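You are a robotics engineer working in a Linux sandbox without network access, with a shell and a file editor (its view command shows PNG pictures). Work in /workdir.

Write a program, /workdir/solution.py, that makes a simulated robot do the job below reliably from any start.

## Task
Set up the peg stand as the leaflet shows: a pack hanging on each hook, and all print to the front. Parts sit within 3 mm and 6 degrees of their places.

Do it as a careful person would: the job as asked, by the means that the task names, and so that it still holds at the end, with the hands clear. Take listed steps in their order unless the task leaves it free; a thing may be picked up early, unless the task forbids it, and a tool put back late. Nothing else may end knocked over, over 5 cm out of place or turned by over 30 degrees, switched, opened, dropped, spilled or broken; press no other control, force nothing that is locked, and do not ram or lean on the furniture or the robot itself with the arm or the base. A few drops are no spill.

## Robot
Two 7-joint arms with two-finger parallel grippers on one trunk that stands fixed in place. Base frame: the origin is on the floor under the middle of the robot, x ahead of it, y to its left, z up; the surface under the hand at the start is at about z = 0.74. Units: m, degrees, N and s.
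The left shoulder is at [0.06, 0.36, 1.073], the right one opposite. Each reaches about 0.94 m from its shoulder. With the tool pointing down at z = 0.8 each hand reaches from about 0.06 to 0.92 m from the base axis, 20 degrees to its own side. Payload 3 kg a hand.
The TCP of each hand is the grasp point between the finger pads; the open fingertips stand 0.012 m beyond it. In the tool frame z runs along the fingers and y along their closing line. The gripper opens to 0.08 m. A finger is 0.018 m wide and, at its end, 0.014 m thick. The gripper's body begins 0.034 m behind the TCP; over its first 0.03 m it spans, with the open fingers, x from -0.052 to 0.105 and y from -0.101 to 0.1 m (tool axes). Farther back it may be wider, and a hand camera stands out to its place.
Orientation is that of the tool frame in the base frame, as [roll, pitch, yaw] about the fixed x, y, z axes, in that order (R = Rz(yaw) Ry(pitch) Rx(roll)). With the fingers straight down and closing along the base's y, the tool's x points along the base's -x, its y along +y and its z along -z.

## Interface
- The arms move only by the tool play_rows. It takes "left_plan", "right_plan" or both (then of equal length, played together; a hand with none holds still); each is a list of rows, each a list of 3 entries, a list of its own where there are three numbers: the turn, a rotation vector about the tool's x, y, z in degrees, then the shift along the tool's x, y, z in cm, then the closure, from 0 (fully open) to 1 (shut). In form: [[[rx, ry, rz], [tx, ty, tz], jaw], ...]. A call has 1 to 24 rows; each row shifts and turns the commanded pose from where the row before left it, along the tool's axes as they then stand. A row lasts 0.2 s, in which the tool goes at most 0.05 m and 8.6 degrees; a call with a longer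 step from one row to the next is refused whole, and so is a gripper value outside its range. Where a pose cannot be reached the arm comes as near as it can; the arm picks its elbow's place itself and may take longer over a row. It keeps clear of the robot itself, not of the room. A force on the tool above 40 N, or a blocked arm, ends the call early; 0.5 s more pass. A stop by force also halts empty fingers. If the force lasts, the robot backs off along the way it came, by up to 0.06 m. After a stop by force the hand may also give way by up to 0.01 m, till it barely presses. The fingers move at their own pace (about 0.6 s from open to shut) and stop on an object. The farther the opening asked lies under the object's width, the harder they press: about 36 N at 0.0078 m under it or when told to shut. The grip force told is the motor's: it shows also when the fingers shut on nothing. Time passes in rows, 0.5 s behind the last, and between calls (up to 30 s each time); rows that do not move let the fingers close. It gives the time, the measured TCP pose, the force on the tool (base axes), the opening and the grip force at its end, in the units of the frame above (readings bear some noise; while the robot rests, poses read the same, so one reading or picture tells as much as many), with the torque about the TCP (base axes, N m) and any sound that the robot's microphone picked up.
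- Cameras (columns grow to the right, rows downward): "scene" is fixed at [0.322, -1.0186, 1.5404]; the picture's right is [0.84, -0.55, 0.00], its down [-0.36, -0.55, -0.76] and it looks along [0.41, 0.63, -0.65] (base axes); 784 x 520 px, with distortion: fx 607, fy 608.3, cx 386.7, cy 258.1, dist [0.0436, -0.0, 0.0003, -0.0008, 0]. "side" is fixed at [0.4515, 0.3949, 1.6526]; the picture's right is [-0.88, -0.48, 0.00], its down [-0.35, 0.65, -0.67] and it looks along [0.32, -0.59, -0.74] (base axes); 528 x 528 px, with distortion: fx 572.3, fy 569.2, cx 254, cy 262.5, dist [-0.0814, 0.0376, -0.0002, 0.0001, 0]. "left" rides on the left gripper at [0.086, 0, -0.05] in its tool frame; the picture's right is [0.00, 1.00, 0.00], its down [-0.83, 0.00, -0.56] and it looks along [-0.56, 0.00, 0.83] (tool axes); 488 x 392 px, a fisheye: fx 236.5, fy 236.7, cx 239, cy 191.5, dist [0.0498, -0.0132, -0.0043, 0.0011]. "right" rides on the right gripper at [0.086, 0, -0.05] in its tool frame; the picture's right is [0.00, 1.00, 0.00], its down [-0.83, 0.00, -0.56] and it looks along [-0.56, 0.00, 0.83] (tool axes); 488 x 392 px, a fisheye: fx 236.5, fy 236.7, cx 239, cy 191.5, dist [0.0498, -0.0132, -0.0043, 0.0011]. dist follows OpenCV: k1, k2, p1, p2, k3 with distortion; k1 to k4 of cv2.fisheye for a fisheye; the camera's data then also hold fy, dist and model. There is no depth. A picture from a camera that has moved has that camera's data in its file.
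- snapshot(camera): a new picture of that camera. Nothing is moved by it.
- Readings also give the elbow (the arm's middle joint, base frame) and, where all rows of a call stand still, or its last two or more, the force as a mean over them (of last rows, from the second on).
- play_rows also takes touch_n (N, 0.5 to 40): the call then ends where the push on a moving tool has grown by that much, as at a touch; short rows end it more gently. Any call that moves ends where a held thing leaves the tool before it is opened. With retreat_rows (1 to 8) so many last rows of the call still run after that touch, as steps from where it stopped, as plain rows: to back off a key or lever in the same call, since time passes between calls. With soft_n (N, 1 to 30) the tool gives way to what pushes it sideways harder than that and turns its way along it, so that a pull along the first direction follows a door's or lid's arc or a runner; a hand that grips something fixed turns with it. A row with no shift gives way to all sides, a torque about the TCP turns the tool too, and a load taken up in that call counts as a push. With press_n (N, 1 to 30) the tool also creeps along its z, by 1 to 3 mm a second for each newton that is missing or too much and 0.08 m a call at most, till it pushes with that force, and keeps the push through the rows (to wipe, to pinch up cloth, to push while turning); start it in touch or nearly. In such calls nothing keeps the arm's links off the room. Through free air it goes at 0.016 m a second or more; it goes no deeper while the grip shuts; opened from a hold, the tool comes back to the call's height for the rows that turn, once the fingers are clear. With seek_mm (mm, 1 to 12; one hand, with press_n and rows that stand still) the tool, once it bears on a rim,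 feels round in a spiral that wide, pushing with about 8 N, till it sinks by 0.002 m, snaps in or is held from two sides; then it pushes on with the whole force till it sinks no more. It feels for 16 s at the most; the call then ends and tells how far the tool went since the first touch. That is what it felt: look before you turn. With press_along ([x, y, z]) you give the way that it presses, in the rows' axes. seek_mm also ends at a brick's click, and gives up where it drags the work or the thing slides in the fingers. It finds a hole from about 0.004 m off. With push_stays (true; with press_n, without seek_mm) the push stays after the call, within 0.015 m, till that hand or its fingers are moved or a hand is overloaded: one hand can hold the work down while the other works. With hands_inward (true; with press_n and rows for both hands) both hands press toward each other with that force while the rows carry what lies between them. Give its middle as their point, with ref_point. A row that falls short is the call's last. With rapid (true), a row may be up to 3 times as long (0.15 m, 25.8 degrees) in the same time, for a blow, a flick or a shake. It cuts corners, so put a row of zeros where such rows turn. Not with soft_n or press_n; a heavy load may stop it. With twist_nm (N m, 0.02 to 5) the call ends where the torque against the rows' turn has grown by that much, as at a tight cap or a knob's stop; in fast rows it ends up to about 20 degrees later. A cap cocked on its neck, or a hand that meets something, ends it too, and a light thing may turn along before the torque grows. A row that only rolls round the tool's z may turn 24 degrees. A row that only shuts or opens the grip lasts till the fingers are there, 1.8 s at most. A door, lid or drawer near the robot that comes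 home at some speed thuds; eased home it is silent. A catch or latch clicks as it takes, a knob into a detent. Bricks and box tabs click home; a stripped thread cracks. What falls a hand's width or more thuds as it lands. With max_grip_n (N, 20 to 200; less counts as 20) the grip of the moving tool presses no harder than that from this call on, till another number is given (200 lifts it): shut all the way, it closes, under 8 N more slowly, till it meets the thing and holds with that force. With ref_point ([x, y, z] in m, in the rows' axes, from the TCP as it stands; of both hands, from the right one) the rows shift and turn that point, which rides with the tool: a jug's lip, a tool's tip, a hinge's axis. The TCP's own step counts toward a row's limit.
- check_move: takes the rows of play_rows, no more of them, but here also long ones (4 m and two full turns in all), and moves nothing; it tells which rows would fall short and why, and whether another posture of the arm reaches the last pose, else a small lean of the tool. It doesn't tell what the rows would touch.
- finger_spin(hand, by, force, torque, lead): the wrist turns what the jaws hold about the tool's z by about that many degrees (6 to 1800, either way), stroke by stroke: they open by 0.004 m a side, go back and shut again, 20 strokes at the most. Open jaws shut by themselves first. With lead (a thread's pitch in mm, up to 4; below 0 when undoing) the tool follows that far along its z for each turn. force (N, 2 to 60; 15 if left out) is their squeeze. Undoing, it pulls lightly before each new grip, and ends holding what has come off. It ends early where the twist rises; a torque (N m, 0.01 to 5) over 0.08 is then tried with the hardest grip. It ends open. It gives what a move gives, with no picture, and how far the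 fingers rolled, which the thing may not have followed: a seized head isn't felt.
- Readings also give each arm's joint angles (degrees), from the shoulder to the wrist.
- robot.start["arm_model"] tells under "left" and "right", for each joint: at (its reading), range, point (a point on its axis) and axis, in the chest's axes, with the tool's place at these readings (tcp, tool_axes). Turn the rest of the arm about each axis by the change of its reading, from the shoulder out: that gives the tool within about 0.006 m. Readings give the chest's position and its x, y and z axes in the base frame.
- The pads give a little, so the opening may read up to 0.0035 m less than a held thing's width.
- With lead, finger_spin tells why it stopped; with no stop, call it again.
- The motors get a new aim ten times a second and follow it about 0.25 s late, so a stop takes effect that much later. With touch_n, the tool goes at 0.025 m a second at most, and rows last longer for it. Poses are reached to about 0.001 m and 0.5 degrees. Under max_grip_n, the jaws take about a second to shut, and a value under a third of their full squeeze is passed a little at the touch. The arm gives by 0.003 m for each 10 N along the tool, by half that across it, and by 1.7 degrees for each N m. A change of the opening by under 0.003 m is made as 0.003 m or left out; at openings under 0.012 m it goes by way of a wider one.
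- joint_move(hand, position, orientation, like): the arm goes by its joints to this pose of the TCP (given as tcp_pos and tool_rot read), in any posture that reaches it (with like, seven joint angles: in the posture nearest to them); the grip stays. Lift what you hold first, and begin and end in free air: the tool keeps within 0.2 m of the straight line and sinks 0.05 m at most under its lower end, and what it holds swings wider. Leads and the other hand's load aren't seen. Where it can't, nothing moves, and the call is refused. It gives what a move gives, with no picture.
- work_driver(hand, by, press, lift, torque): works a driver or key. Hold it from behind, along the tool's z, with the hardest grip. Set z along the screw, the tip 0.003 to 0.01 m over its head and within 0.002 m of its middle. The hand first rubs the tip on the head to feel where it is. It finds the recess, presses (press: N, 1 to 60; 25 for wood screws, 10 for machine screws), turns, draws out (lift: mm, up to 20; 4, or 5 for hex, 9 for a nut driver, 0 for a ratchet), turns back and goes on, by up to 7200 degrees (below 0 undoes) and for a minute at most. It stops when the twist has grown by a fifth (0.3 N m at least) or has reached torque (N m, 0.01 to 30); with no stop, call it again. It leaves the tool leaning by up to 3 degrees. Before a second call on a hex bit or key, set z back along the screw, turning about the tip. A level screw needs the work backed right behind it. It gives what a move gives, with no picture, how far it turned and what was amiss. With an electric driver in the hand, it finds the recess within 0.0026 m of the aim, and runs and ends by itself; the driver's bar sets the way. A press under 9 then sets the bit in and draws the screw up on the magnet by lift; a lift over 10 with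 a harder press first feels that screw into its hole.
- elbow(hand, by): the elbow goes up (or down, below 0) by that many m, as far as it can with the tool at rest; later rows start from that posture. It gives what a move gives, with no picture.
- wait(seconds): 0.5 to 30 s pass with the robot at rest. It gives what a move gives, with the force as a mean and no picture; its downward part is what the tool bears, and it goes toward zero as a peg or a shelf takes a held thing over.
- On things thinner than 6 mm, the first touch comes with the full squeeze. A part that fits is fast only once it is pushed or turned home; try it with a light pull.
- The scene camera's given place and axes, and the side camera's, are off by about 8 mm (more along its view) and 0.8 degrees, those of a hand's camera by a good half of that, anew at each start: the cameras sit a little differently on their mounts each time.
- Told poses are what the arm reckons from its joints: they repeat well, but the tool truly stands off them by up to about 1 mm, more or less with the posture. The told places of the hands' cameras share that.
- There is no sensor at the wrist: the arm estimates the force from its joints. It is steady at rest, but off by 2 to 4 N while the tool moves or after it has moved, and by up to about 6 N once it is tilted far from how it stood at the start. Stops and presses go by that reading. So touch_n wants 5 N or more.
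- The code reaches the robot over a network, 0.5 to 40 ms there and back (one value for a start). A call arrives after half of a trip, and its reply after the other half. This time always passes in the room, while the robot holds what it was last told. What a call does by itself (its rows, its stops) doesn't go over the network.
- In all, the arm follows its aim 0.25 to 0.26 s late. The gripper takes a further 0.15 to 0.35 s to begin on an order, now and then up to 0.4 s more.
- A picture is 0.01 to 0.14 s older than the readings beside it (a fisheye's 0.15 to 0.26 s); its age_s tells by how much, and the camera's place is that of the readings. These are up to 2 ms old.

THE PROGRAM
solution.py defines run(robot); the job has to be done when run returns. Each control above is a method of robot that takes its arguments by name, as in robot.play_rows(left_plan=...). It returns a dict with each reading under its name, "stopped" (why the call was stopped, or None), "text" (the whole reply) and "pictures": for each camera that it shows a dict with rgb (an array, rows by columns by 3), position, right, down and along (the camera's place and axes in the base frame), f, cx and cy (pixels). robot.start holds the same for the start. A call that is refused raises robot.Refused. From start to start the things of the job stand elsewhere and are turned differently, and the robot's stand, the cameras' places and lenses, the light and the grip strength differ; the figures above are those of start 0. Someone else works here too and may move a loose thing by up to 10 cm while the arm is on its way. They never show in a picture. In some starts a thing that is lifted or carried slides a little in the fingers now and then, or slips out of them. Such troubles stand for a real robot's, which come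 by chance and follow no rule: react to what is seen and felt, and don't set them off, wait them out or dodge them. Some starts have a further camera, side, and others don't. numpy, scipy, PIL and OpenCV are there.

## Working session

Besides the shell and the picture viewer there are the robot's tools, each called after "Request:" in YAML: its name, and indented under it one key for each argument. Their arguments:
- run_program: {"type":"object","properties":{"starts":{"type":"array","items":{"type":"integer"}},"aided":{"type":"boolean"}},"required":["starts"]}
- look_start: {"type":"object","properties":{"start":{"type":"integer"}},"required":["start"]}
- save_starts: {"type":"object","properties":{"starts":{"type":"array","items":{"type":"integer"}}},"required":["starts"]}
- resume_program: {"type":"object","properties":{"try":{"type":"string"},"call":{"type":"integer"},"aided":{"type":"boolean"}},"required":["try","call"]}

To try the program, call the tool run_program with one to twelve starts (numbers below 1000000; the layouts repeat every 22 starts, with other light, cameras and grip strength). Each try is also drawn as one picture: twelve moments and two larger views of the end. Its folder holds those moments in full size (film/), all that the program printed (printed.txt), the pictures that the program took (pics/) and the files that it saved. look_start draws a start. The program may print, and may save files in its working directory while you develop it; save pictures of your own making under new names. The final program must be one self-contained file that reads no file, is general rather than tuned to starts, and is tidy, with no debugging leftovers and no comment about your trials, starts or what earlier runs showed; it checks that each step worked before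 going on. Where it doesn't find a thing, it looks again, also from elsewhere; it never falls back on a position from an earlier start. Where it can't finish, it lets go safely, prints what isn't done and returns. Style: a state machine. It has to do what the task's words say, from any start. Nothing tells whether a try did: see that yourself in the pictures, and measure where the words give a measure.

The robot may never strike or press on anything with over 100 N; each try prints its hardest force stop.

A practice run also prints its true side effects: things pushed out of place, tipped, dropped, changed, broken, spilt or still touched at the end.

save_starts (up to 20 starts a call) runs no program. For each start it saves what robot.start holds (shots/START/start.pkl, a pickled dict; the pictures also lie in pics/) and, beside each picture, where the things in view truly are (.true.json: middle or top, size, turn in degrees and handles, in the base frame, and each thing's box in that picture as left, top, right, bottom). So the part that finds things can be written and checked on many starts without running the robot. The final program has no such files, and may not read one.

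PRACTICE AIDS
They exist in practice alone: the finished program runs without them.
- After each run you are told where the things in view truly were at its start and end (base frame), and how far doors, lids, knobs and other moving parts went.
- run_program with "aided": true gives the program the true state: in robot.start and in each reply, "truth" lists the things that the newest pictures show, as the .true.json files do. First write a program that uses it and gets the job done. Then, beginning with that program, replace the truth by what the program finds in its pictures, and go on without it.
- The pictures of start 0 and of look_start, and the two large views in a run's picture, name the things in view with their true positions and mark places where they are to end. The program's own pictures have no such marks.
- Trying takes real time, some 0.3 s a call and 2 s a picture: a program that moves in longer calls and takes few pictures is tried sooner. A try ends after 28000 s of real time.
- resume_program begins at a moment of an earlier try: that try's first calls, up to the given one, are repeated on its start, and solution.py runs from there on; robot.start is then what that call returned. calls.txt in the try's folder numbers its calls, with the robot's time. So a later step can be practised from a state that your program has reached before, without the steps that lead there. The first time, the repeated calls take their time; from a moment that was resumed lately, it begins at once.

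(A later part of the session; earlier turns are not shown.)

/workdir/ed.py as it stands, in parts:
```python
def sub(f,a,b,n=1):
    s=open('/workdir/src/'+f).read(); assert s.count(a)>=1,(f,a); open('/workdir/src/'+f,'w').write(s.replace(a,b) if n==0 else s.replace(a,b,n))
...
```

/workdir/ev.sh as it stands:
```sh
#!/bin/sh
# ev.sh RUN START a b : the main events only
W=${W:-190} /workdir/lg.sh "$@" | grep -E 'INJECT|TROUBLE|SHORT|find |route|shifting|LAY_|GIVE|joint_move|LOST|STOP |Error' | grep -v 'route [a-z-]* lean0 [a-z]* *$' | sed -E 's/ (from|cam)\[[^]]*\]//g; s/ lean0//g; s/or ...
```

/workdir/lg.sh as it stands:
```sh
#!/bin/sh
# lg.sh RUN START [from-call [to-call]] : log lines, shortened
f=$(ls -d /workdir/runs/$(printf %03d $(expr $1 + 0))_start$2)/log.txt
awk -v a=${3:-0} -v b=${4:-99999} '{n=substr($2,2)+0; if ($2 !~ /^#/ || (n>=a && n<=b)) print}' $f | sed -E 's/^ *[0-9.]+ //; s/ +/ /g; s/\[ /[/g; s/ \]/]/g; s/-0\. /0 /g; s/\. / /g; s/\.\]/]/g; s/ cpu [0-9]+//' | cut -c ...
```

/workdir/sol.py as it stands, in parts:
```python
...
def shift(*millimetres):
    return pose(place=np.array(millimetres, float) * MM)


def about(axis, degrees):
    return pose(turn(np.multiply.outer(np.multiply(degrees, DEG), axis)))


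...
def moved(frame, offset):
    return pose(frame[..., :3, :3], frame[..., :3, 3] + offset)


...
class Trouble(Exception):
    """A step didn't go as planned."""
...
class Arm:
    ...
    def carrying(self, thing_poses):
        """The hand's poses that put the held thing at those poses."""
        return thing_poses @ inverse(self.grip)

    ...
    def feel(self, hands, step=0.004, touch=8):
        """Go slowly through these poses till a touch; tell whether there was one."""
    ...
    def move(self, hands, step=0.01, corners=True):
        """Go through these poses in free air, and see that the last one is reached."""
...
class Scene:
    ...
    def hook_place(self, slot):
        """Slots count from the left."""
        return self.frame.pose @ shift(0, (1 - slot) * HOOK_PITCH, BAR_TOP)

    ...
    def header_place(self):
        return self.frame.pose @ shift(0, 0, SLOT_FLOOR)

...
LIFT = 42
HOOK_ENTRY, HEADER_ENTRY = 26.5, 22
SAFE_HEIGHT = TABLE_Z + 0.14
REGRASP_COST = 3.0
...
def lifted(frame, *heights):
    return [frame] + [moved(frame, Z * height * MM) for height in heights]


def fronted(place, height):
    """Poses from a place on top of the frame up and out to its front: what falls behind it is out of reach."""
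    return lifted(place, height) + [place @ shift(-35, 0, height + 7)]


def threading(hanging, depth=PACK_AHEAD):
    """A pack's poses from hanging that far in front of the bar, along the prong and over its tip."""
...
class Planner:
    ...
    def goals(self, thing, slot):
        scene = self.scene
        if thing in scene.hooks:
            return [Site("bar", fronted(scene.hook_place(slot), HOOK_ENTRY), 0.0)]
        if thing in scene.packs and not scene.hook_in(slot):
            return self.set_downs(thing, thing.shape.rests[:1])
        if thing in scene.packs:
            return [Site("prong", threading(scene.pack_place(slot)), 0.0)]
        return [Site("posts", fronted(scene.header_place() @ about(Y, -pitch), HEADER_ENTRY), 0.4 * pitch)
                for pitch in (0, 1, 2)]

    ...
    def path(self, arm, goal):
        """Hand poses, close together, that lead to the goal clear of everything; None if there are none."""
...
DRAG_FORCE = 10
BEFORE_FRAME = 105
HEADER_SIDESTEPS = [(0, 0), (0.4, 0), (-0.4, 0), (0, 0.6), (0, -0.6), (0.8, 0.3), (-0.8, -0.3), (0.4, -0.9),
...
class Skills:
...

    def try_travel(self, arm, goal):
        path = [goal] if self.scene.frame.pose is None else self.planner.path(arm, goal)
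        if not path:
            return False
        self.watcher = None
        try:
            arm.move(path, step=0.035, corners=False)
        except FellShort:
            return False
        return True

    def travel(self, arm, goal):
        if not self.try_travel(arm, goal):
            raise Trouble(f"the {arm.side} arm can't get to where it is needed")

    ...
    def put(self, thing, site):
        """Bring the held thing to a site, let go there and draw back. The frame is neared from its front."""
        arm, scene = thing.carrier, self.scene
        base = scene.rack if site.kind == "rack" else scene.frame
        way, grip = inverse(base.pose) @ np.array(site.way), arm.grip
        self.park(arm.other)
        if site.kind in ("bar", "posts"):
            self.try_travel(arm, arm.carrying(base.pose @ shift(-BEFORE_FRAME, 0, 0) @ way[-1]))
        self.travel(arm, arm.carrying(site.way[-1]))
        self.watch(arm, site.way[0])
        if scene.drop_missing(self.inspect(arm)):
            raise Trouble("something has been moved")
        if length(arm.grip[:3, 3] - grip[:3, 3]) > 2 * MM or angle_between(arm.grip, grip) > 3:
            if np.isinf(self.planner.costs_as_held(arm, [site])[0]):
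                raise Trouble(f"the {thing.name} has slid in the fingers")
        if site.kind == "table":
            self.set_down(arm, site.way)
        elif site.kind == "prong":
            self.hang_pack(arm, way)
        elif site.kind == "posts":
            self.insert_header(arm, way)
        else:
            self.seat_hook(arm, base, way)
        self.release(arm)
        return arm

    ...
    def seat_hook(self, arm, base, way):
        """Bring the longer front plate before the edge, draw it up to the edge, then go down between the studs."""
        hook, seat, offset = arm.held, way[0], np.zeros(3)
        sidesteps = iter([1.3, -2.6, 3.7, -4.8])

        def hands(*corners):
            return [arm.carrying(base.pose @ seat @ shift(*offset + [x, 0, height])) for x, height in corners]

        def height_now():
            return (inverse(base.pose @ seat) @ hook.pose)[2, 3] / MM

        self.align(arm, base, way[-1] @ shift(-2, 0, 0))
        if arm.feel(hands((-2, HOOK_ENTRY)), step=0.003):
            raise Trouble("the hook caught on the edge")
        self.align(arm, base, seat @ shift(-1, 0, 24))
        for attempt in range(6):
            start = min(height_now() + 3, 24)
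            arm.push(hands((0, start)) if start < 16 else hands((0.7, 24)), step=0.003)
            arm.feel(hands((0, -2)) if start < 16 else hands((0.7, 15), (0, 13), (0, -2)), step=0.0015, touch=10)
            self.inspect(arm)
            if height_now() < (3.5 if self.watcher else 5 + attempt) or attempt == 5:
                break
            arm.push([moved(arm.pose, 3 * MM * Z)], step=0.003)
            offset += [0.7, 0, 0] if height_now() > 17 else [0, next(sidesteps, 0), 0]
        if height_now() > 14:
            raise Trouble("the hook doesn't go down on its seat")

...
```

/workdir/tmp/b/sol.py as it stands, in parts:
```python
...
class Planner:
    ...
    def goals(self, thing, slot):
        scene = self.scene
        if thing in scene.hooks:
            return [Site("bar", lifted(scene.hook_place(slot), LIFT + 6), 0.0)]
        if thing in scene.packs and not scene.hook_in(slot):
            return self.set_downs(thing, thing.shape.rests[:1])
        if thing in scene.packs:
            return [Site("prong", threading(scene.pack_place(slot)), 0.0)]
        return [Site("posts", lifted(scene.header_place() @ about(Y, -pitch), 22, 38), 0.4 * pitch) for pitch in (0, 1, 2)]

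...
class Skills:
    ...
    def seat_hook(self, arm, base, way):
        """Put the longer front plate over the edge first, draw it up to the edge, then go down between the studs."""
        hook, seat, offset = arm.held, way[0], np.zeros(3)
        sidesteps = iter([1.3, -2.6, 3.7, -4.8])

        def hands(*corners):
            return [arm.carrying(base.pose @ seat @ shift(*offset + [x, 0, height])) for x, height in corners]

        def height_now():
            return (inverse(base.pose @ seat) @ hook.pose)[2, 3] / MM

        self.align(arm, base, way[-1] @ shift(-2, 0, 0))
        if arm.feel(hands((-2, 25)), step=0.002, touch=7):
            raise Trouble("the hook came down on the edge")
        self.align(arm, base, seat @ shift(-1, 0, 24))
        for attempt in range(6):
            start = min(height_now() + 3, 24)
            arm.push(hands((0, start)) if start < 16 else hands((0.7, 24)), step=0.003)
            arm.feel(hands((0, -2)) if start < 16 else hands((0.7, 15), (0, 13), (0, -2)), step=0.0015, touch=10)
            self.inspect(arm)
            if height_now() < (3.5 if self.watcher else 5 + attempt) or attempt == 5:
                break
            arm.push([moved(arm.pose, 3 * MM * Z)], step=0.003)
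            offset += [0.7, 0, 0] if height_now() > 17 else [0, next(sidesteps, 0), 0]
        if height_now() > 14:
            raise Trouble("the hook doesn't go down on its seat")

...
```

```bash
cd /workdir && cat > tmp/e.py <<'E'
import sys; sys.path.insert(0,'/workdir')
from ed import sub
sub('f_planner.py','''def fronted(place, height):
    """Poses from a place on top of the frame up and out to its front: what falls behind it is out of reach."""
    return lifted(place, height) + [place @ shift(-35, 0, height + 7)]


''','''def out_of_slots(seat):
    """The header's poses from its seat up over the posts and out to the frame's front."""
    return lifted(seat, 22) + [seat @ shift(-35, 0, 29)]


''')
sub('f_planner.py','fronted(scene.hook_place(slot), HOOK_ENTRY)','lifted(scene.hook_place(slot), LIFT + 6)')
sub('f_planner.py','fronted(scene.header_place() @ about(Y, -pitch), HEADER_ENTRY)','out_of_slots(scene.header_place() @ about(Y, -pitch))')
sub('f_planner.py','HOOK_ENTRY, HEADER_ENTRY = 26.5, 22\n','')
sub('g_skills.py','BEFORE_FRAME = 105','BEFORE_FRAME = 0.14\nBRISK, SLOW = 0.035, 0.012')
sub('g_skills.py','if arm.feel(hands((-2, HOOK_ENTRY)), step=0.003):\n            raise Trouble("the hook caught on the edge")','if arm.feel(hands((-2, 25)), step=0.002, touch=7):\n            raise Trouble("the hook came down on the edge")')
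sub('g_skills.py','"""Bring the longer front plate before the edge, draw it up to the edge, then go down between the studs."""','"""Put the longer front plate over the edge first, draw it up to the edge, then go down between the studs."""')
sub('g_skills.py','def try_travel(self, arm, goal):','def try_travel(self, arm, goal, pace=BRISK):')
sub('g_skills.py','arm.move(path, step=0.035, corners=False)','arm.move(path, step=pace, corners=False)')
sub('g_skills.py','''    def travel(self, arm, goal):
        if not self.try_travel(arm, goal):''','''    def travel(self, arm, goal, pace=BRISK):
        if not self.try_travel(arm, goal, pace):''')
sub('g_skills.py','''        """Bring the held thing to a site, let go there and draw back. The frame is neared from its front."""
''','''        """Bring the held thing to a site, let go there and draw back.

        The frame's top is neared slowly and from the front, since what is flung behind it is out of reach.
        """
''')
sub('g_skills.py','''        if site.kind in ("bar", "posts"):
            self.try_travel(arm, arm.carrying(base.pose @ shift(-BEFORE_FRAME, 0, 0) @ way[-1]))
        self.travel(arm, arm.carrying(site.way[-1]))
''','''        is_on_top = site.kind in ("bar", "posts")
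        if is_on_top:
            self.try_travel(arm, arm.carrying(base.pose @ moved(way[-1], -(BEFORE_FRAME + way[-1, 0, 3]) * X)))
        self.travel(arm, arm.carrying(site.way[-1]), SLOW if is_on_top else BRISK)
''')
E
python tmp/e.py && ./build.sh final && awk 'length>120' sol.py; diff bak/final_h.py sol.py; grep -n "BRISK\|SLOW" sol.py | wc -l; ./ev.sh 59 427 440 470 | head; ./lg.sh 59 427 440 458 | tail -12; echo; ./ev.sh 59 424 553 620 | head -14
```

```text
1482a1483,1487
> def out_of_slots(seat):
>     """The header's poses from its seat up over the posts and out to the frame's front."""
>     return lifted(seat, 22) + [seat @ shift(-35, 0, 29)]
> 
> 
1533c1538
<         return [Site("posts", lifted(scene.header_place() @ about(Y, -pitch), 22, 38), 0.4 * pitch)
---
>         return [Site("posts", out_of_slots(scene.header_place() @ about(Y, -pitch)), 0.4 * pitch)
1931c1936,1937
< BEFORE_FRAME = 140
---
> BEFORE_FRAME = 0.14
> BRISK, SLOW = 0.035, 0.012
1948c1954
<     def try_travel(self, arm, goal):
---
>     def try_travel(self, arm, goal, pace=BRISK):
1954c1960
<             arm.move(path, step=0.035, corners=False)
---
>             arm.move(path, step=pace, corners=False)
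1959,1960c1965,1966
<     def travel(self, arm, goal):
<         if not self.try_travel(arm, goal):
---
>     def travel(self, arm, goal, pace=BRISK):
>         if not self.try_travel(arm, goal, pace):
2171c2177,2180
<         """Bring the held thing to a site, let go there and draw back. The frame is neared from its front."""
---
>         """Bring the held thing to a site, let go there and draw back.
> 
>         The frame's top is neared slowly and from the front, since what is flung behind it is out of reach.
>         """
2176,2178c2185,2188
<         if site.kind in ("bar", "posts"):
<             self.try_travel(arm, arm.carrying(base.pose @ shift(-BEFORE_FRAME, 0, 0) @ way[-1]))
<         self.travel(arm, arm.carrying(site.way[-1]))
---
>         is_on_top = site.kind in ("bar", "posts")
>         if is_on_top:
>             self.try_travel(arm, arm.carrying(base.pose @ moved(way[-1], -(BEFORE_FRAME + way[-1, 0, 3]) * X)))
>         self.travel(arm, arm.carrying(site.way[-1]), SLOW if is_on_top else BRISK)
4
#440 route o R x[0 9 22] | rack R x[0 7 20] | bar R 
#455 route rack R x[0 7 20] | bar R 
#456 STOP R  12 (right hand): the held thing L the tool F [-2.3, -1.2, 1.6] ['heard: thud']
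#457 LOST hook (0.600 -0.557 0.872)[77.5 -30.4 12.1]
#457 TROUBLE the hook slipped out of the fingers
#466 find hook [109, 110, 111] [] None 
#448 follow hook [107, 106] True [1.91] moved [0 -0.2 0.2 0.1 0 0] ERR [0.3 -1.3 0] yaw -86.5 tilt 90.0/90
#452 follow hook [108, 107, 106] True [1.89, 1.89] moved [0.1 0 -0.2 0.1 0 0] ERR [0.4 -1.3 -0.2] yaw -86.4 tilt 90.1/90
#454 jaws right 0 {'max_grip_n': 200} -> 0.0061 F [-2 -1.5 1.1]
#455 PLAN ('hook', 0) mem 263
#455 route rack lean0 right x[0 7 20] from[0 -17 98] cam[0 10 2] | bar lean0 right 
#455 PUT ('hook', 0) mem 263
#456 STOP right stopped in row 12 (right hand): the held thing left the tool; the commanded pose is now the measured one F [-2.3, -1.2, 1.6] ['heard: thud']
#457 LOST hook (0.6003 -0.5575 0.8726)[77.5 -30.4 12.1]
#457 TROUBLE the hook slipped out of the fingers
#457 RECOVER ('hook', 0) mem 263
#457 CHOOSE ('hook', 0) mem 263
#457 SEARCH ('hook', 0) mem 263

#553 find hook [134, 135, 136] [1.58, 1.57, 0.88] (0.816 -0.182 0.762)[90.1 0 115.2] ERR [-0.6 -0.3 -1.1] yaw -135.8 tilt 90.1/90
#553 route NONE
#553 shifting [] None
#553 shifting: towing None
#553 shifting ['header', 'hook', 'hook'] ('right', '(0.788 -0.192 0.769)[180 34 180]', 'w 19', 'x[3 7 -29]')
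#553 shifting ['header', 'hook'] ('right', '(0.788 -0.192 0.769)[180 34 180]', 'w 19', 'x[3 7 -29]')
#553 shifting ['header'] None
#553 shifting ['hook'] ('right', '(0.788 -0.192 0.769)[180 34 180]', 'w 19', 'x[3 7 -29]')
#553 shifting: clearing ('hook', 'right', 'x[0 4 21]')
#569 LAY_ASIDE ('hook', None) mem 265
#575 LOST hook (0.627 -0.569 0.771)[-1.9 0.9 -179.9]
#584 find hook [140, 141, 142] [1.59, 0.78, 0.72] (0.557 -0.564 0.750)[-89.9 -0.2 14.5] ERR [-0.5 1 -0.1] yaw 85.5 tilt 89.9/90
#584 route NONE
#584 shifting [] ('right', '(0.788 -0.192 0.769)[180 34 180]', 'w 19', 'x[3 7 -29]')
```

```bash
cd /workdir && cp solution.py bak/final_i.py && cmp solution.py sol.py && python -c "import solution" && grep -n -i "truth\|open(\|pickle\|DEV\b" solution.py
```

```text
(no output)
```

Request:
run_program:
  starts: [234,235,236,237,238,239,240,241,242,243,244,245]
  aided: false

```text
start 234: the program ran to its end; ended at 655 s after 470 calls; force stops 0; side effects: none; picture: runs/060_start234/film.png
truly, at the start (base frame, m): display hook middle [0.68, 0.115, 0.785], turned -90.0 degrees; pack of hair pins middle [0.68, -0.64, 0.793], turned 78.0 degrees; display hook middle [0.68, 0.05, 0.785], turned -90.0 degrees; pack of hair ties middle [0.705, -0.564, 0.793], turned 48.0 degrees; display hook middle [0.68, -0.015, 0.785], turned -90.0 degrees; pack of hair clips middle [0.813, -0.632, 0.793], turned -79.0 degrees; header board middle [0.845, 0.08, 0.781], turned -90.0 degrees; peg stand frame middle [0.76, -0.25, 0.848], turned -90.0 degrees
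truly, at the end (base frame, m): display hook middle [0.77, -0.165, 0.899], turned -90.0 degrees; pack of hair pins middle [0.764, -0.165, 0.839], turned -90.0 degrees; display hook middle [0.77, -0.25, 0.899], turned -90.0 degrees; pack of hair ties middle [0.765, -0.25, 0.839], turned -90.0 degrees; display hook middle [0.77, -0.335, 0.899], turned -90.0 degrees; pack of hair clips middle [0.766, -0.335, 0.839], turned -90.0 degrees; header board middle [0.8, -0.25, 0.975], turned -90.0 degrees
PICK: the header has moved
The stand is set up.

start 235: the program ran to its end; ended at 622 s after 404 calls; force stops 0; side effects: none; picture: runs/060_start235/film.png
truly, at the start (base frame, m): display hook middle [0.68, 0.065, 0.785], turned -90.0 degrees; pack of hair pins middle [0.725, -0.533, 0.793], turned -33.0 degrees; display hook middle [0.68, 0.0, 0.785], turned -90.0 degrees; pack of hair ties middle [0.563, -0.444, 0.793], turned -107.0 degrees; display hook middle [0.68, -0.065, 0.785], turned -90.0 degrees; pack of hair clips middle [0.602, -0.538, 0.793], turned -74.0 degrees; header board middle [0.845, 0.03, 0.781], turned -90.0 degrees; peg stand frame middle [0.76, -0.3, 0.848], turned -90.0 degrees
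truly, at the end (base frame, m): display hook middle [0.77, -0.215, 0.899], turned -90.0 degrees; pack of hair pins middle [0.766, -0.216, 0.839], turned -90.0 degrees; display hook middle [0.77, -0.3, 0.899], turned -90.0 degrees; pack of hair ties middle [0.766, -0.3, 0.839], turned -90.0 degrees; display hook middle [0.77, -0.385, 0.899], turned -90.0 degrees; pack of hair clips middle [0.766, -0.385, 0.839], turned -90.0 degrees; header board middle [0.8, -0.3, 0.975], turned -90.0 degrees
PUT: the right arm can't get to where it is needed
PUT: the right arm can't get to where it is needed
PUT: the right arm can't get to where it is needed
The stand is set up.

start 236: the program ran to its end; ended at 562 s after 408 calls; force stops 0; side effects: none; picture: runs/060_start236/film.png
truly, at the start (base frame, m): display hook middle [0.68, 0.215, 0.785], turned -90.0 degrees; pack of hair pins middle [0.726, -0.608, 0.793], turned -96.0 degrees; display hook middle [0.68, 0.15, 0.785], turned -90.0 degrees; pack of hair ties middle [0.711, -0.36, 0.793], turned 169.0 degrees; display hook middle [0.68, 0.085, 0.785], turned -90.0 degrees; pack of hair clips middle [0.657, -0.617, 0.793], turned 57.0 degrees; header board middle [0.845, 0.18, 0.781], turned -90.0 degrees; peg stand frame middle [0.76, -0.15, 0.848], turned -90.0 degrees
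truly, at the end (base frame, m): display hook middle [0.77, -0.065, 0.899], turned -90.0 degrees; pack of hair pins middle [0.765, -0.065, 0.839], turned -90.0 degrees; display hook middle [0.77, -0.149, 0.899], turned -90.0 degrees; pack of hair ties middle [0.765, -0.149, 0.839], turned -90.0 degrees; display hook middle [0.77, -0.236, 0.899], turned -90.0 degrees; pack of hair clips middle [0.766, -0.235, 0.839], turned -90.0 degrees; header board middle [0.8, -0.15, 0.975], turned -90.0 degrees
The stand is set up.

start 237: the program ran to its end; ended at 552 s after 396 calls; force stops 0; side effects: none; picture: runs/060_start237/film.png
truly, at the start (base frame, m): display hook middle [0.73, 0.165, 0.785], turned -90.0 degrees; pack of hair pins middle [0.632, -0.421, 0.793], turned -75.0 degrees; display hook middle [0.73, 0.1, 0.785], turned -90.0 degrees; pack of hair ties middle [0.684, -0.517, 0.793], turned 31.0 degrees; display hook middle [0.73, 0.035, 0.785], turned -90.0 degrees; pack of hair clips middle [0.709, -0.43, 0.793], turned -101.0 degrees; header board middle [0.895, 0.13, 0.781], turned -90.0 degrees; peg stand frame middle [0.81, -0.2, 0.848], turned -90.0 degrees
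truly, at the end (base frame, m): display hook middle [0.82, -0.115, 0.899], turned -90.0 degrees; pack of hair pins middle [0.815, -0.115, 0.839], turned -90.0 degrees; display hook middle [0.82, -0.2, 0.899], turned -90.0 degrees; pack of hair ties middle [0.816, -0.2, 0.839], turned -90.0 degrees; display hook middle [0.82, -0.285, 0.899], turned -90.0 degrees; pack of hair clips middle [0.816, -0.285, 0.839], turned -90.0 degrees; header board middle [0.85, -0.2, 0.975], turned -90.0 degrees
The stand is set up.

start 238: the program ran to its end; ended at 685 s after 480 calls; force stops 0; side effects: none; picture: runs/060_start238/film.png
truly, at the start (base frame, m): display hook middle [0.68, 0.165, 0.785], turned -90.0 degrees; pack of hair pins middle [0.692, -0.505, 0.793], turned 26.0 degrees; display hook middle [0.68, 0.1, 0.785], turned -90.0 degrees; pack of hair ties middle [0.747, -0.435, 0.793], turned 84.0 degrees; display hook middle [0.68, 0.035, 0.785], turned -90.0 degrees; pack of hair clips middle [0.581, -0.336, 0.793], turned -166.0 degrees; header board middle [0.845, 0.13, 0.781], turned -90.0 degrees; peg stand frame middle [0.76, -0.2, 0.848], turned -90.0 degrees
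truly, at the end (base frame, m): display hook middle [0.77, -0.115, 0.899], turned -90.0 degrees; pack of hair pins middle [0.765, -0.115, 0.839], turned -90.0 degrees; display hook middle [0.77, -0.2, 0.899], turned -90.0 degrees; pack of hair ties middle [0.765, -0.2, 0.839], turned -90.0 degrees; display hook middle [0.77, -0.284, 0.899], turned -90.0 degrees; pack of hair clips middle [0.765, -0.284, 0.839], turned -90.0 degrees; header board middle [0.8, -0.2, 0.975], turned -90.0 degrees
The stand is set up.

start 239: the program ran to its end; ended at 567 s after 390 calls; force stops 0; side effects: none; picture: runs/060_start239/film.png
truly, at the start (base frame, m): display hook middle [0.68, 0.115, 0.785], turned -90.0 degrees; pack of hair pins middle [0.737, -0.477, 0.793], turned -23.0 degrees; display hook middle [0.68, 0.05, 0.785], turned -90.0 degrees; pack of hair ties middle [0.604, -0.609, 0.793], turned 167.0 degrees; display hook middle [0.68, -0.015, 0.785], turned -90.0 degrees; pack of hair clips middle [0.675, -0.543, 0.793], turned -53.0 degrees; header board middle [0.845, 0.08, 0.781], turned -90.0 degrees; peg stand frame middle [0.76, -0.25, 0.848], turned -90.0 degrees
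truly, at the end (base frame, m): display hook middle [0.77, -0.165, 0.899], turned -90.0 degrees; pack of hair pins middle [0.765, -0.166, 0.839], turned -90.0 degrees; display hook middle [0.77, -0.251, 0.899], turned -90.0 degrees; pack of hair ties middle [0.765, -0.251, 0.839], turned -90.0 degrees; display hook middle [0.77, -0.334, 0.899], turned -90.0 degrees; pack of hair clips middle [0.765, -0.335, 0.839], turned -90.0 degrees; header board middle [0.8, -0.25, 0.975], turned -90.0 degrees
The stand is set up.

start 240: the program ran to its end; ended at 541 s after 383 calls; force stops 0; side effects: none; picture: runs/060_start240/film.png
truly, at the start (base frame, m): display hook middle [0.68, 0.215, 0.785], turned -90.0 degrees; pack of hair pins middle [0.741, -0.567, 0.793], turned 63.0 degrees; display hook middle [0.68, 0.15, 0.785], turned -90.0 degrees; pack of hair ties middle [0.759, -0.429, 0.793], turned -60.0 degrees; display hook middle [0.68, 0.085, 0.785], turned -90.0 degrees; pack of hair clips middle [0.579, -0.56, 0.793], turned 25.0 degrees; header board middle [0.845, 0.18, 0.781], turned -90.0 degrees; peg stand frame middle [0.76, -0.15, 0.848], turned -90.0 degrees
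truly, at the end (base frame, m): display hook middle [0.77, -0.065, 0.899], turned -90.0 degrees; pack of hair pins middle [0.764, -0.065, 0.839], turned -90.0 degrees; display hook middle [0.77, -0.15, 0.899], turned -90.0 degrees; pack of hair ties middle [0.767, -0.15, 0.839], turned -90.0 degrees; display hook middle [0.77, -0.235, 0.899], turned -90.0 degrees; pack of hair clips middle [0.764, -0.235, 0.839], turned -90.0 degrees; header board middle [0.8, -0.15, 0.975], turned -90.0 degrees
The stand is set up.

start 241: the program ran to its end; ended at 784 s after 519 calls; force stops 0; side effects: none; picture: runs/060_start241/film.png
truly, at the start (base frame, m): display hook middle [0.68, 0.115, 0.785], turned -90.0 degrees; pack of hair pins middle [0.597, -0.341, 0.793], turned 137.0 degrees; display hook middle [0.68, 0.05, 0.785], turned -90.0 degrees; pack of hair ties middle [0.704, -0.606, 0.793], turned 13.0 degrees; display hook middle [0.68, -0.015, 0.785], turned -90.0 degrees; pack of hair clips middle [0.649, -0.486, 0.793], turned 163.0 degrees; header board middle [0.845, 0.08, 0.781], turned -90.0 degrees; peg stand frame middle [0.76, -0.25, 0.848], turned -90.0 degrees
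truly, at the end (base frame, m): display hook middle [0.77, -0.166, 0.899], turned -90.0 degrees; pack of hair pins middle [0.765, -0.166, 0.839], turned -90.0 degrees; display hook middle [0.77, -0.25, 0.899], turned -90.0 degrees; pack of hair ties middle [0.765, -0.25, 0.839], turned -90.0 degrees; display hook middle [0.77, -0.334, 0.899], turned -90.0 degrees; pack of hair clips middle [0.765, -0.334, 0.839], turned -90.0 degrees; header board middle [0.8, -0.25, 0.975], turned -90.0 degrees
PUT: the hook slipped out of the fingers
PUT: the red pack slipped out of the fingers
HAND_OVER: the header has slid in the fingers
The stand is set up.

start 242: the program ran to its end; ended at 526 s after 358 calls; force stops 0; side effects: none; picture: runs/060_start242/film.png
truly, at the start (base frame, m): display hook middle [0.68, 0.065, 0.785], turned -90.0 degrees; pack of hair pins middle [0.715, -0.726, 0.793], turned 155.0 degrees; display hook middle [0.68, 0.0, 0.785], turned -90.0 degrees; pack of hair ties middle [0.612, -0.349, 0.793], turned 72.0 degrees; display hook middle [0.68, -0.065, 0.785], turned -90.0 degrees; pack of hair clips middle [0.688, -0.574, 0.793], turned 31.0 degrees; header board middle [0.845, 0.03, 0.781], turned -90.0 degrees; peg stand frame middle [0.76, -0.3, 0.848], turned -90.0 degrees
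truly, at the end (base frame, m): display hook middle [0.77, -0.215, 0.899], turned -90.0 degrees; pack of hair pins middle [0.765, -0.216, 0.839], turned -90.0 degrees; display hook middle [0.77, -0.3, 0.899], turned -90.0 degrees; pack of hair ties middle [0.764, -0.3, 0.839], turned -90.0 degrees; display hook middle [0.77, -0.384, 0.899], turned -90.0 degrees; pack of hair clips middle [0.764, -0.384, 0.839], turned -90.0 degrees; header board middle [0.8, -0.3, 0.975], turned -90.0 degrees
The stand is set up.

start 243: the program ran to its end; ended at 529 s after 373 calls; force stops 0; side effects: none; picture: runs/060_start243/film.png
truly, at the start (base frame, m): display hook middle [0.68, 0.215, 0.785], turned -90.0 degrees; pack of hair pins middle [0.662, -0.374, 0.793], turned 126.0 degrees; display hook middle [0.68, 0.15, 0.785], turned -90.0 degrees; pack of hair ties middle [0.639, -0.136, 0.793], turned -110.0 degrees; display hook middle [0.68, 0.085, 0.785], turned -90.0 degrees; pack of hair clips middle [0.812, -0.442, 0.793], turned 36.0 degrees; header board middle [0.845, 0.18, 0.781], turned -90.0 degrees; peg stand frame middle [0.76, -0.15, 0.848], turned -90.0 degrees; leaflet middle [0.999, -0.388, 0.873], turned -88.0 degrees
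truly, at the end (base frame, m): display hook middle [0.77, -0.065, 0.899], turned -90.0 degrees; pack of hair pins middle [0.765, -0.065, 0.839], turned -90.0 degrees; display hook middle [0.77, -0.15, 0.899], turned -90.0 degrees; pack of hair ties middle [0.765, -0.151, 0.839], turned -90.0 degrees; display hook middle [0.77, -0.235, 0.899], turned -90.0 degrees; pack of hair clips middle [0.764, -0.235, 0.839], turned -90.0 degrees; header board middle [0.8, -0.15, 0.975], turned -90.0 degrees
The stand is set up.

start 244: the program ran to its end; ended at 532 s after 359 calls; force stops 0; side effects: none; picture: runs/060_start244/film.png
truly, at the start (base frame, m): display hook middle [0.68, 0.065, 0.785], turned -90.0 degrees; pack of hair pins middle [0.65, -0.561, 0.793], turned 9.0 degrees; display hook middle [0.68, 0.0, 0.785], turned -90.0 degrees; pack of hair ties middle [0.565, -0.737, 0.793], turned -123.0 degrees; display hook middle [0.68, -0.065, 0.785], turned -90.0 degrees; pack of hair clips middle [0.654, -0.625, 0.793], turned -23.0 degrees; header board middle [0.845, 0.03, 0.781], turned -90.0 degrees; peg stand frame middle [0.76, -0.3, 0.848], turned -90.0 degrees
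truly, at the end (base frame, m): display hook middle [0.77, -0.215, 0.899], turned -90.0 degrees; pack of hair pins middle [0.765, -0.216, 0.839], turned -90.0 degrees; display hook middle [0.77, -0.3, 0.899], turned -90.0 degrees; pack of hair ties middle [0.765, -0.3, 0.839], turned -90.0 degrees; display hook middle [0.77, -0.384, 0.899], turned -90.0 degrees; pack of hair clips middle [0.765, -0.384, 0.839], turned -90.0 degrees; header board middle [0.8, -0.3, 0.975], turned -90.0 degrees
The stand is set up.

start 245: the program ran to its end; ended at 554 s after 370 calls; force stops 0; side effects: none; picture: runs/060_start245/film.png
truly, at the start (base frame, m): display hook middle [0.68, 0.115, 0.785], turned -90.0 degrees; pack of hair pins middle [0.646, -0.611, 0.793], turned 96.0 degrees; display hook middle [0.68, 0.05, 0.785], turned -90.0 degrees; pack of hair ties middle [0.71, -0.507, 0.793], turned -129.0 degrees; display hook middle [0.68, -0.015, 0.785], turned -90.0 degrees; pack of hair clips middle [0.587, -0.475, 0.793], turned -23.0 degrees; header board middle [0.845, 0.08, 0.781], turned -90.0 degrees; peg stand frame middle [0.76, -0.25, 0.848], turned -90.0 degrees
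truly, at the end (base frame, m): display hook middle [0.77, -0.165, 0.899], turned -90.0 degrees; pack of hair pins middle [0.765, -0.165, 0.839], turned -90.0 degrees; display hook middle [0.77, -0.25, 0.899], turned -90.0 degrees; pack of hair ties middle [0.765, -0.25, 0.839], turned -90.0 degrees; display hook middle [0.77, -0.335, 0.899], turned -90.0 degrees; pack of hair clips middle [0.766, -0.335, 0.839], turned -90.0 degrees; header board middle [0.8, -0.25, 0.975], turned -90.0 degrees
The stand is set up.
```

View /workdir/runs/060_start235/film.png

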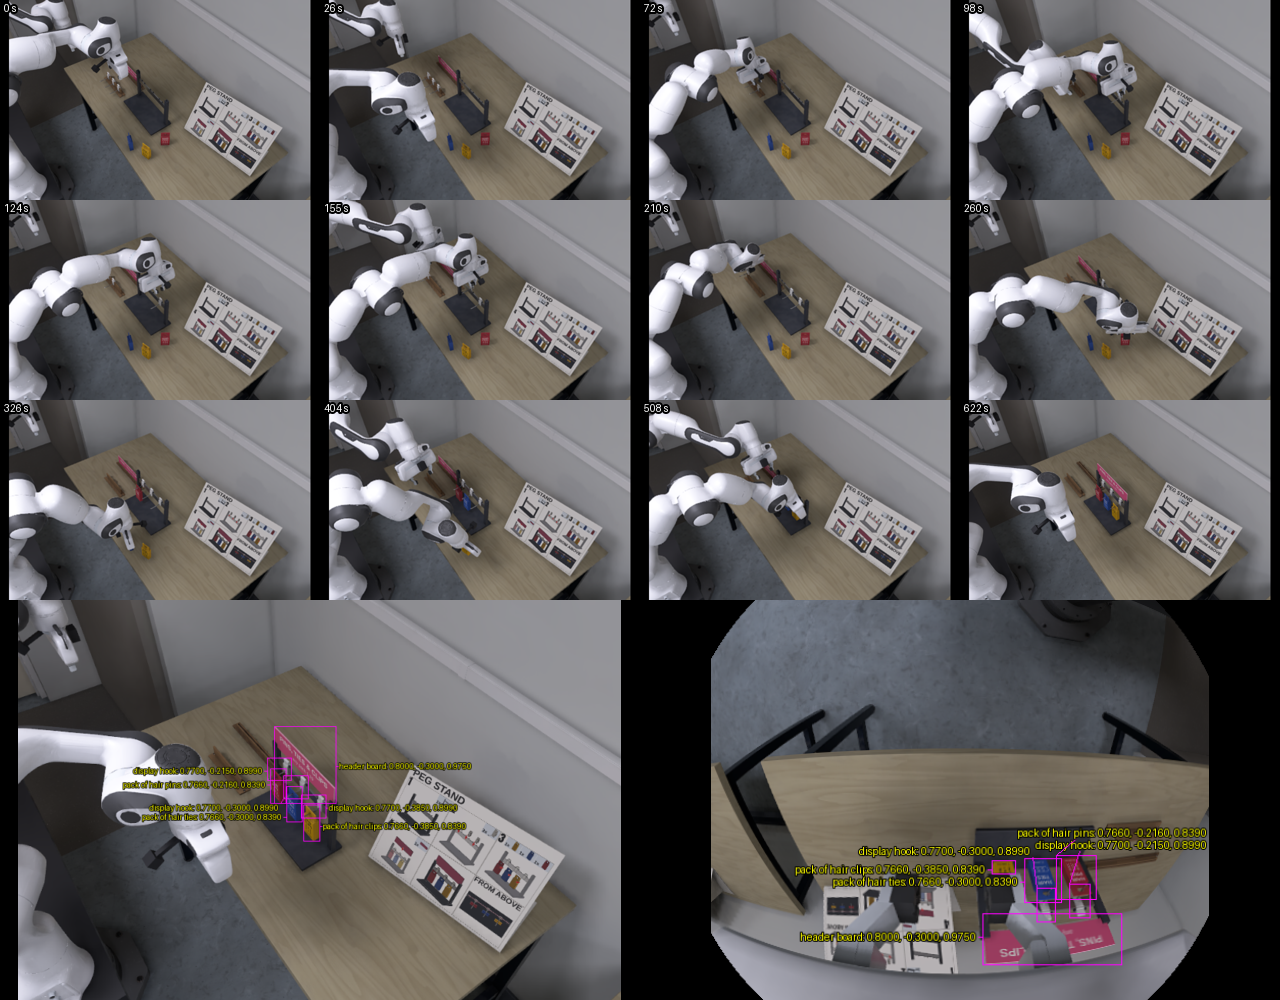

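```bash
cd /workdir && awk '{if(NR>1 && $2-t>7) print "gap before call",$1,"at",$2,"of",$2-t; t=$2}' runs/060_start235/calls.txt; grep -l "can't get to" runs/05[1-9]*/printed.txt runs/04[5-9]*/printed.txt 2>/dev/null
```

```text
gap before call 27 at 59.5 of 26.1
gap before call 267 at 403.6 of 7.3
runs/051_start200/printed.txt
runs/051_start201/printed.txt
runs/053_start213/printed.txt
runs/045_start154/printed.txt
runs/045_start157/printed.txt
runs/045_start163/printed.txt
```

Request:
run_program:
  starts: [246,247,248,249,250,251,252,253,254,255]
  aided: false

```text
start 246: the program ran to its end; ended at 654 s after 430 calls; force stops 0; side effects: none; picture: runs/061_start246/film.png
truly, at the start (base frame, m): display hook middle [0.68, 0.065, 0.785], turned -90.0 degrees; pack of hair pins middle [0.669, -0.555, 0.793], turned 117.0 degrees; display hook middle [0.68, 0.0, 0.785], turned -90.0 degrees; pack of hair ties middle [0.807, -0.551, 0.793], turned 17.0 degrees; display hook middle [0.68, -0.065, 0.785], turned -90.0 degrees; pack of hair clips middle [0.637, -0.329, 0.793], turned -2.0 degrees; header board middle [0.845, 0.03, 0.781], turned -90.0 degrees; peg stand frame middle [0.76, -0.3, 0.848], turned -90.0 degrees
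truly, at the end (base frame, m): display hook middle [0.77, -0.216, 0.899], turned -90.0 degrees; pack of hair pins middle [0.765, -0.215, 0.839], turned -90.0 degrees; display hook middle [0.77, -0.3, 0.899], turned -90.0 degrees; pack of hair ties middle [0.766, -0.3, 0.839], turned -90.0 degrees; display hook middle [0.77, -0.385, 0.899], turned -90.0 degrees; pack of hair clips middle [0.765, -0.385, 0.839], turned -90.0 degrees; header board middle [0.798, -0.3, 0.975], turned -90.0 degrees
PUT: the blue pack has slid in the fingers
The stand is set up.

start 247: the program ran to its end; ended at 749 s after 520 calls; force stops 0; side effects: none; picture: runs/061_start247/film.png
truly, at the start (base frame, m): display hook middle [0.68, 0.115, 0.785], turned -90.0 degrees; pack of hair pins middle [0.731, -0.783, 0.793], turned -157.0 degrees; display hook middle [0.68, 0.05, 0.785], turned -90.0 degrees; pack of hair ties middle [0.6, -0.489, 0.793], turned -150.0 degrees; display hook middle [0.68, -0.015, 0.785], turned -90.0 degrees; pack of hair clips middle [0.77, -0.531, 0.793], turned 116.0 degrees; header board middle [0.845, 0.08, 0.781], turned -90.0 degrees; peg stand frame middle [0.76, -0.25, 0.848], turned -90.0 degrees
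truly, at the end (base frame, m): display hook middle [0.77, -0.165, 0.899], turned -90.0 degrees; pack of hair pins middle [0.765, -0.165, 0.839], turned -90.0 degrees; display hook middle [0.77, -0.25, 0.899], turned -90.0 degrees; pack of hair ties middle [0.766, -0.249, 0.839], turned -90.0 degrees; display hook middle [0.77, -0.334, 0.899], turned -90.0 degrees; pack of hair clips middle [0.765, -0.334, 0.839], turned -90.0 degrees; header board middle [0.8, -0.25, 0.975], turned -90.0 degrees
PUT: the yellow pack slipped out of the fingers
The stand is set up.

start 248: the program ran to its end; ended at 570 s after 389 calls; force stops 0; side effects: none; picture: runs/061_start248/film.png
truly, at the start (base frame, m): display hook middle [0.68, 0.115, 0.785], turned -90.0 degrees; pack of hair pins middle [0.787, -0.565, 0.793], turned -45.0 degrees; display hook middle [0.68, 0.05, 0.785], turned -90.0 degrees; pack of hair ties middle [0.773, -0.684, 0.793], turned -175.0 degrees; display hook middle [0.68, -0.015, 0.785], turned -90.0 degrees; pack of hair clips middle [0.611, -0.417, 0.793], turned -54.0 degrees; header board middle [0.845, 0.08, 0.781], turned -90.0 degrees; peg stand frame middle [0.76, -0.25, 0.848], turned -90.0 degrees
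truly, at the end (base frame, m): display hook middle [0.77, -0.165, 0.899], turned -90.0 degrees; pack of hair pins middle [0.764, -0.165, 0.839], turned -90.0 degrees; display hook middle [0.77, -0.249, 0.899], turned -90.0 degrees; pack of hair ties middle [0.765, -0.25, 0.839], turned -90.0 degrees; display hook middle [0.77, -0.335, 0.899], turned -90.0 degrees; pack of hair clips middle [0.765, -0.335, 0.839], turned -90.0 degrees; header board middle [0.802, -0.25, 0.975], turned -90.0 degrees
The stand is set up.

start 249: the program ran to its end; ended at 541 s after 368 calls; force stops 0; side effects: none; picture: runs/061_start249/film.png
truly, at the start (base frame, m): display hook middle [0.68, 0.115, 0.785], turned -90.0 degrees; pack of hair pins middle [0.817, -0.567, 0.793], turned -58.0 degrees; display hook middle [0.68, 0.05, 0.785], turned -90.0 degrees; pack of hair ties middle [0.692, -0.638, 0.793], turned -70.0 degrees; display hook middle [0.68, -0.015, 0.785], turned -90.0 degrees; pack of hair clips middle [0.719, -0.525, 0.793], turned -113.0 degrees; header board middle [0.845, 0.08, 0.781], turned -90.0 degrees; peg stand frame middle [0.76, -0.25, 0.848], turned -90.0 degrees
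truly, at the end (base frame, m): display hook middle [0.77, -0.165, 0.899], turned -90.0 degrees; pack of hair pins middle [0.765, -0.165, 0.839], turned -90.0 degrees; display hook middle [0.77, -0.25, 0.899], turned -90.0 degrees; pack of hair ties middle [0.767, -0.25, 0.839], turned -90.0 degrees; display hook middle [0.77, -0.335, 0.899], turned -90.0 degrees; pack of hair clips middle [0.766, -0.335, 0.839], turned -90.0 degrees; header board middle [0.8, -0.25, 0.975], turned -90.0 degrees
The stand is set up.

start 250: the program ran to its end; ended at 600 s after 409 calls; force stops 0; side effects: none; picture: runs/061_start250/film.png
truly, at the start (base frame, m): display hook middle [0.68, 0.215, 0.785], turned -90.0 degrees; pack of hair pins middle [0.804, -0.52, 0.793], turned -131.0 degrees; display hook middle [0.68, 0.15, 0.785], turned -90.0 degrees; pack of hair ties middle [0.616, -0.091, 0.793], turned -146.0 degrees; display hook middle [0.68, 0.085, 0.785], turned -90.0 degrees; pack of hair clips middle [0.881, -0.31, 0.793], turned 105.0 degrees; header board middle [0.845, 0.18, 0.781], turned -90.0 degrees; peg stand frame middle [0.76, -0.15, 0.848], turned -90.0 degrees
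truly, at the end (base frame, m): display hook middle [0.77, -0.066, 0.899], turned -90.0 degrees; pack of hair pins middle [0.765, -0.066, 0.839], turned -90.0 degrees; display hook middle [0.77, -0.15, 0.899], turned -90.0 degrees; pack of hair ties middle [0.765, -0.15, 0.839], turned -90.0 degrees; display hook middle [0.77, -0.235, 0.899], turned -90.0 degrees; pack of hair clips middle [0.765, -0.235, 0.839], turned -90.0 degrees; header board middle [0.8, -0.15, 0.975], turned -90.0 degrees
The stand is set up.

start 251: the program ran to its end; ended at 1257 s after 791 calls; force stops 0; side effects: none; picture: runs/061_start251/film.png
truly, at the start (base frame, m): display hook middle [0.68, 0.115, 0.785], turned -90.0 degrees; pack of hair pins middle [0.726, -0.688, 0.793], turned 149.0 degrees; display hook middle [0.68, 0.05, 0.785], turned -90.0 degrees; pack of hair ties middle [0.726, -0.481, 0.793], turned 107.0 degrees; display hook middle [0.68, -0.015, 0.785], turned -90.0 degrees; pack of hair clips middle [0.651, -0.611, 0.793], turned -151.0 degrees; header board middle [0.845, 0.08, 0.781], turned -90.0 degrees; peg stand frame middle [0.76, -0.25, 0.848], turned -90.0 degrees
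truly, at the end (base frame, m): display hook middle [0.77, -0.25, 0.899], turned -90.0 degrees; pack of hair pins middle [0.764, -0.165, 0.839], turned -90.0 degrees; display hook middle [0.77, -0.335, 0.899], turned -90.0 degrees; pack of hair ties middle [0.765, -0.25, 0.839], turned -90.0 degrees; display hook middle [0.77, -0.165, 0.899], turned -90.0 degrees; pack of hair clips middle [0.765, -0.335, 0.839], turned -90.0 degrees; header board middle [0.8, -0.25, 0.975], turned -90.0 degrees
PUT: the hook slipped out of the fingers
PUT: the hook keeps moving in the hand
PUT: the hook slipped out of the fingers
PICK: the hook slipped out of the fingers
PUT: the red pack slipped out of the fingers
PUT: the yellow pack slipped out of the fingers
LAY_ASIDE: the yellow pack slipped out of the fingers
The stand is set up.

start 252: the program ran to its end; ended at 581 s after 385 calls; force stops 0; side effects: none; picture: runs/061_start252/film.png
truly, at the start (base frame, m): display hook middle [0.68, 0.115, 0.785], turned -90.0 degrees; pack of hair pins middle [0.632, -0.496, 0.793], turned -39.0 degrees; display hook middle [0.68, 0.05, 0.785], turned -90.0 degrees; pack of hair ties middle [0.564, -0.216, 0.793], turned 95.0 degrees; display hook middle [0.68, -0.015, 0.785], turned -90.0 degrees; pack of hair clips middle [0.579, -0.423, 0.793], turned -3.0 degrees; header board middle [0.845, 0.08, 0.781], turned -90.0 degrees; peg stand frame middle [0.76, -0.25, 0.848], turned -90.0 degrees
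truly, at the end (base frame, m): display hook middle [0.77, -0.165, 0.899], turned -90.0 degrees; pack of hair pins middle [0.765, -0.165, 0.839], turned -90.0 degrees; display hook middle [0.77, -0.25, 0.899], turned -90.0 degrees; pack of hair ties middle [0.765, -0.25, 0.839], turned -90.0 degrees; display hook middle [0.77, -0.335, 0.899], turned -90.0 degrees; pack of hair clips middle [0.765, -0.335, 0.839], turned -90.0 degrees; header board middle [0.8, -0.25, 0.975], turned -90.0 degrees
The stand is set up.

start 253: the program ran to its end; ended at 556 s after 385 calls; force stops 0; side effects: none; picture: runs/061_start253/film.png
truly, at the start (base frame, m): display hook middle [0.68, 0.115, 0.785], turned -90.0 degrees; pack of hair pins middle [0.736, -0.46, 0.793], turned 40.0 degrees; display hook middle [0.68, 0.05, 0.785], turned -90.0 degrees; pack of hair ties middle [0.716, -0.715, 0.793], turned -17.0 degrees; display hook middle [0.68, -0.015, 0.785], turned -90.0 degrees; pack of hair clips middle [0.81, -0.527, 0.793], turned -163.0 degrees; header board middle [0.845, 0.08, 0.781], turned -90.0 degrees; peg stand frame middle [0.76, -0.25, 0.848], turned -90.0 degrees
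truly, at the end (base frame, m): display hook middle [0.77, -0.166, 0.899], turned -90.0 degrees; pack of hair pins middle [0.765, -0.166, 0.839], turned -90.0 degrees; display hook middle [0.77, -0.251, 0.899], turned -90.0 degrees; pack of hair ties middle [0.764, -0.251, 0.839], turned -90.0 degrees; display hook middle [0.77, -0.335, 0.899], turned -90.0 degrees; pack of hair clips middle [0.766, -0.335, 0.839], turned -90.0 degrees; header board middle [0.8, -0.25, 0.975], turned -90.0 degrees
The stand is set up.

start 254: the program ran to its end; ended at 937 s after 574 calls; force stops 0; side effects: none; picture: runs/061_start254/film.png
truly, at the start (base frame, m): display hook middle [0.73, 0.115, 0.785], turned -90.0 degrees; pack of hair pins middle [0.791, -0.532, 0.793], turned 144.0 degrees; display hook middle [0.73, 0.05, 0.785], turned -90.0 degrees; pack of hair ties middle [0.608, -0.57, 0.793], turned 163.0 degrees; display hook middle [0.73, -0.015, 0.785], turned -90.0 degrees; pack of hair clips middle [0.667, -0.464, 0.793], turned 28.0 degrees; header board middle [0.895, 0.08, 0.781], turned -90.0 degrees; peg stand frame middle [0.81, -0.25, 0.848], turned -90.0 degrees
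truly, at the end (base frame, m): display hook middle [1.011, -0.19, 0.75], turned 159.0 degrees; pack of hair pins middle [0.791, -0.532, 0.793], turned 144.0 degrees; display hook middle [0.82, -0.249, 0.9], turned -90.0 degrees; pack of hair ties middle [0.608, -0.57, 0.793], turned 163.0 degrees; display hook middle [0.82, -0.335, 0.9], turned -90.0 degrees; pack of hair clips middle [0.667, -0.464, 0.793], turned 28.0 degrees; header board middle [0.895, 0.08, 0.781], turned -90.0 degrees
PUT: the hook slipped out of the fingers
PUT: the hook slipped out of the fingers
PUT: the hook slipped out of the fingers
PICK: the hook is not where it was
PUT: the hook slipped out of the fingers
MAKE_ROOM: there is no way to put the hook in its place
MAKE_ROOM: there is no way to put the hook in its place
Not in place: hook, red pack, blue pack, yellow pack, header

start 255: the program ran to its end; ended at 1268 s after 804 calls; force stops 0; side effects: none; picture: runs/061_start255/film.png
truly, at the start (base frame, m): display hook middle [0.68, 0.165, 0.785], turned -90.0 degrees; pack of hair pins middle [0.811, -0.478, 0.793], turned 90.0 degrees; display hook middle [0.68, 0.1, 0.785], turned -90.0 degrees; pack of hair ties middle [0.62, -0.14, 0.793], turned 62.0 degrees; display hook middle [0.68, 0.035, 0.785], turned -90.0 degrees; pack of hair clips middle [0.652, -0.55, 0.793], turned 1.0 degrees; header board middle [0.845, 0.13, 0.781], turned -90.0 degrees; peg stand frame middle [0.76, -0.2, 0.848], turned -90.0 degrees
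truly, at the end (base frame, m): display hook middle [0.77, -0.115, 0.899], turned -90.0 degrees; pack of hair pins middle [0.766, -0.115, 0.839], turned -90.0 degrees; display hook middle [0.77, -0.201, 0.899], turned -90.0 degrees; pack of hair ties middle [0.765, -0.201, 0.839], turned -90.0 degrees; display hook middle [0.77, -0.284, 0.899], turned -90.0 degrees; pack of hair clips middle [0.765, -0.284, 0.839], turned -90.0 degrees; header board middle [0.8, -0.2, 0.975], turned -90.0 degrees
PUT: the red pack slipped out of the fingers
PUT: the red pack came down on something
PUT: the red pack came down on something
PUT: the red pack came down on something
PUT: the red pack slipped out of the fingers
PUT: the red pack slipped out of the fingers
PUT: the blue pack slipped out of the fingers
PUT: the blue pack slipped out of the fingers
The stand is set up.
```

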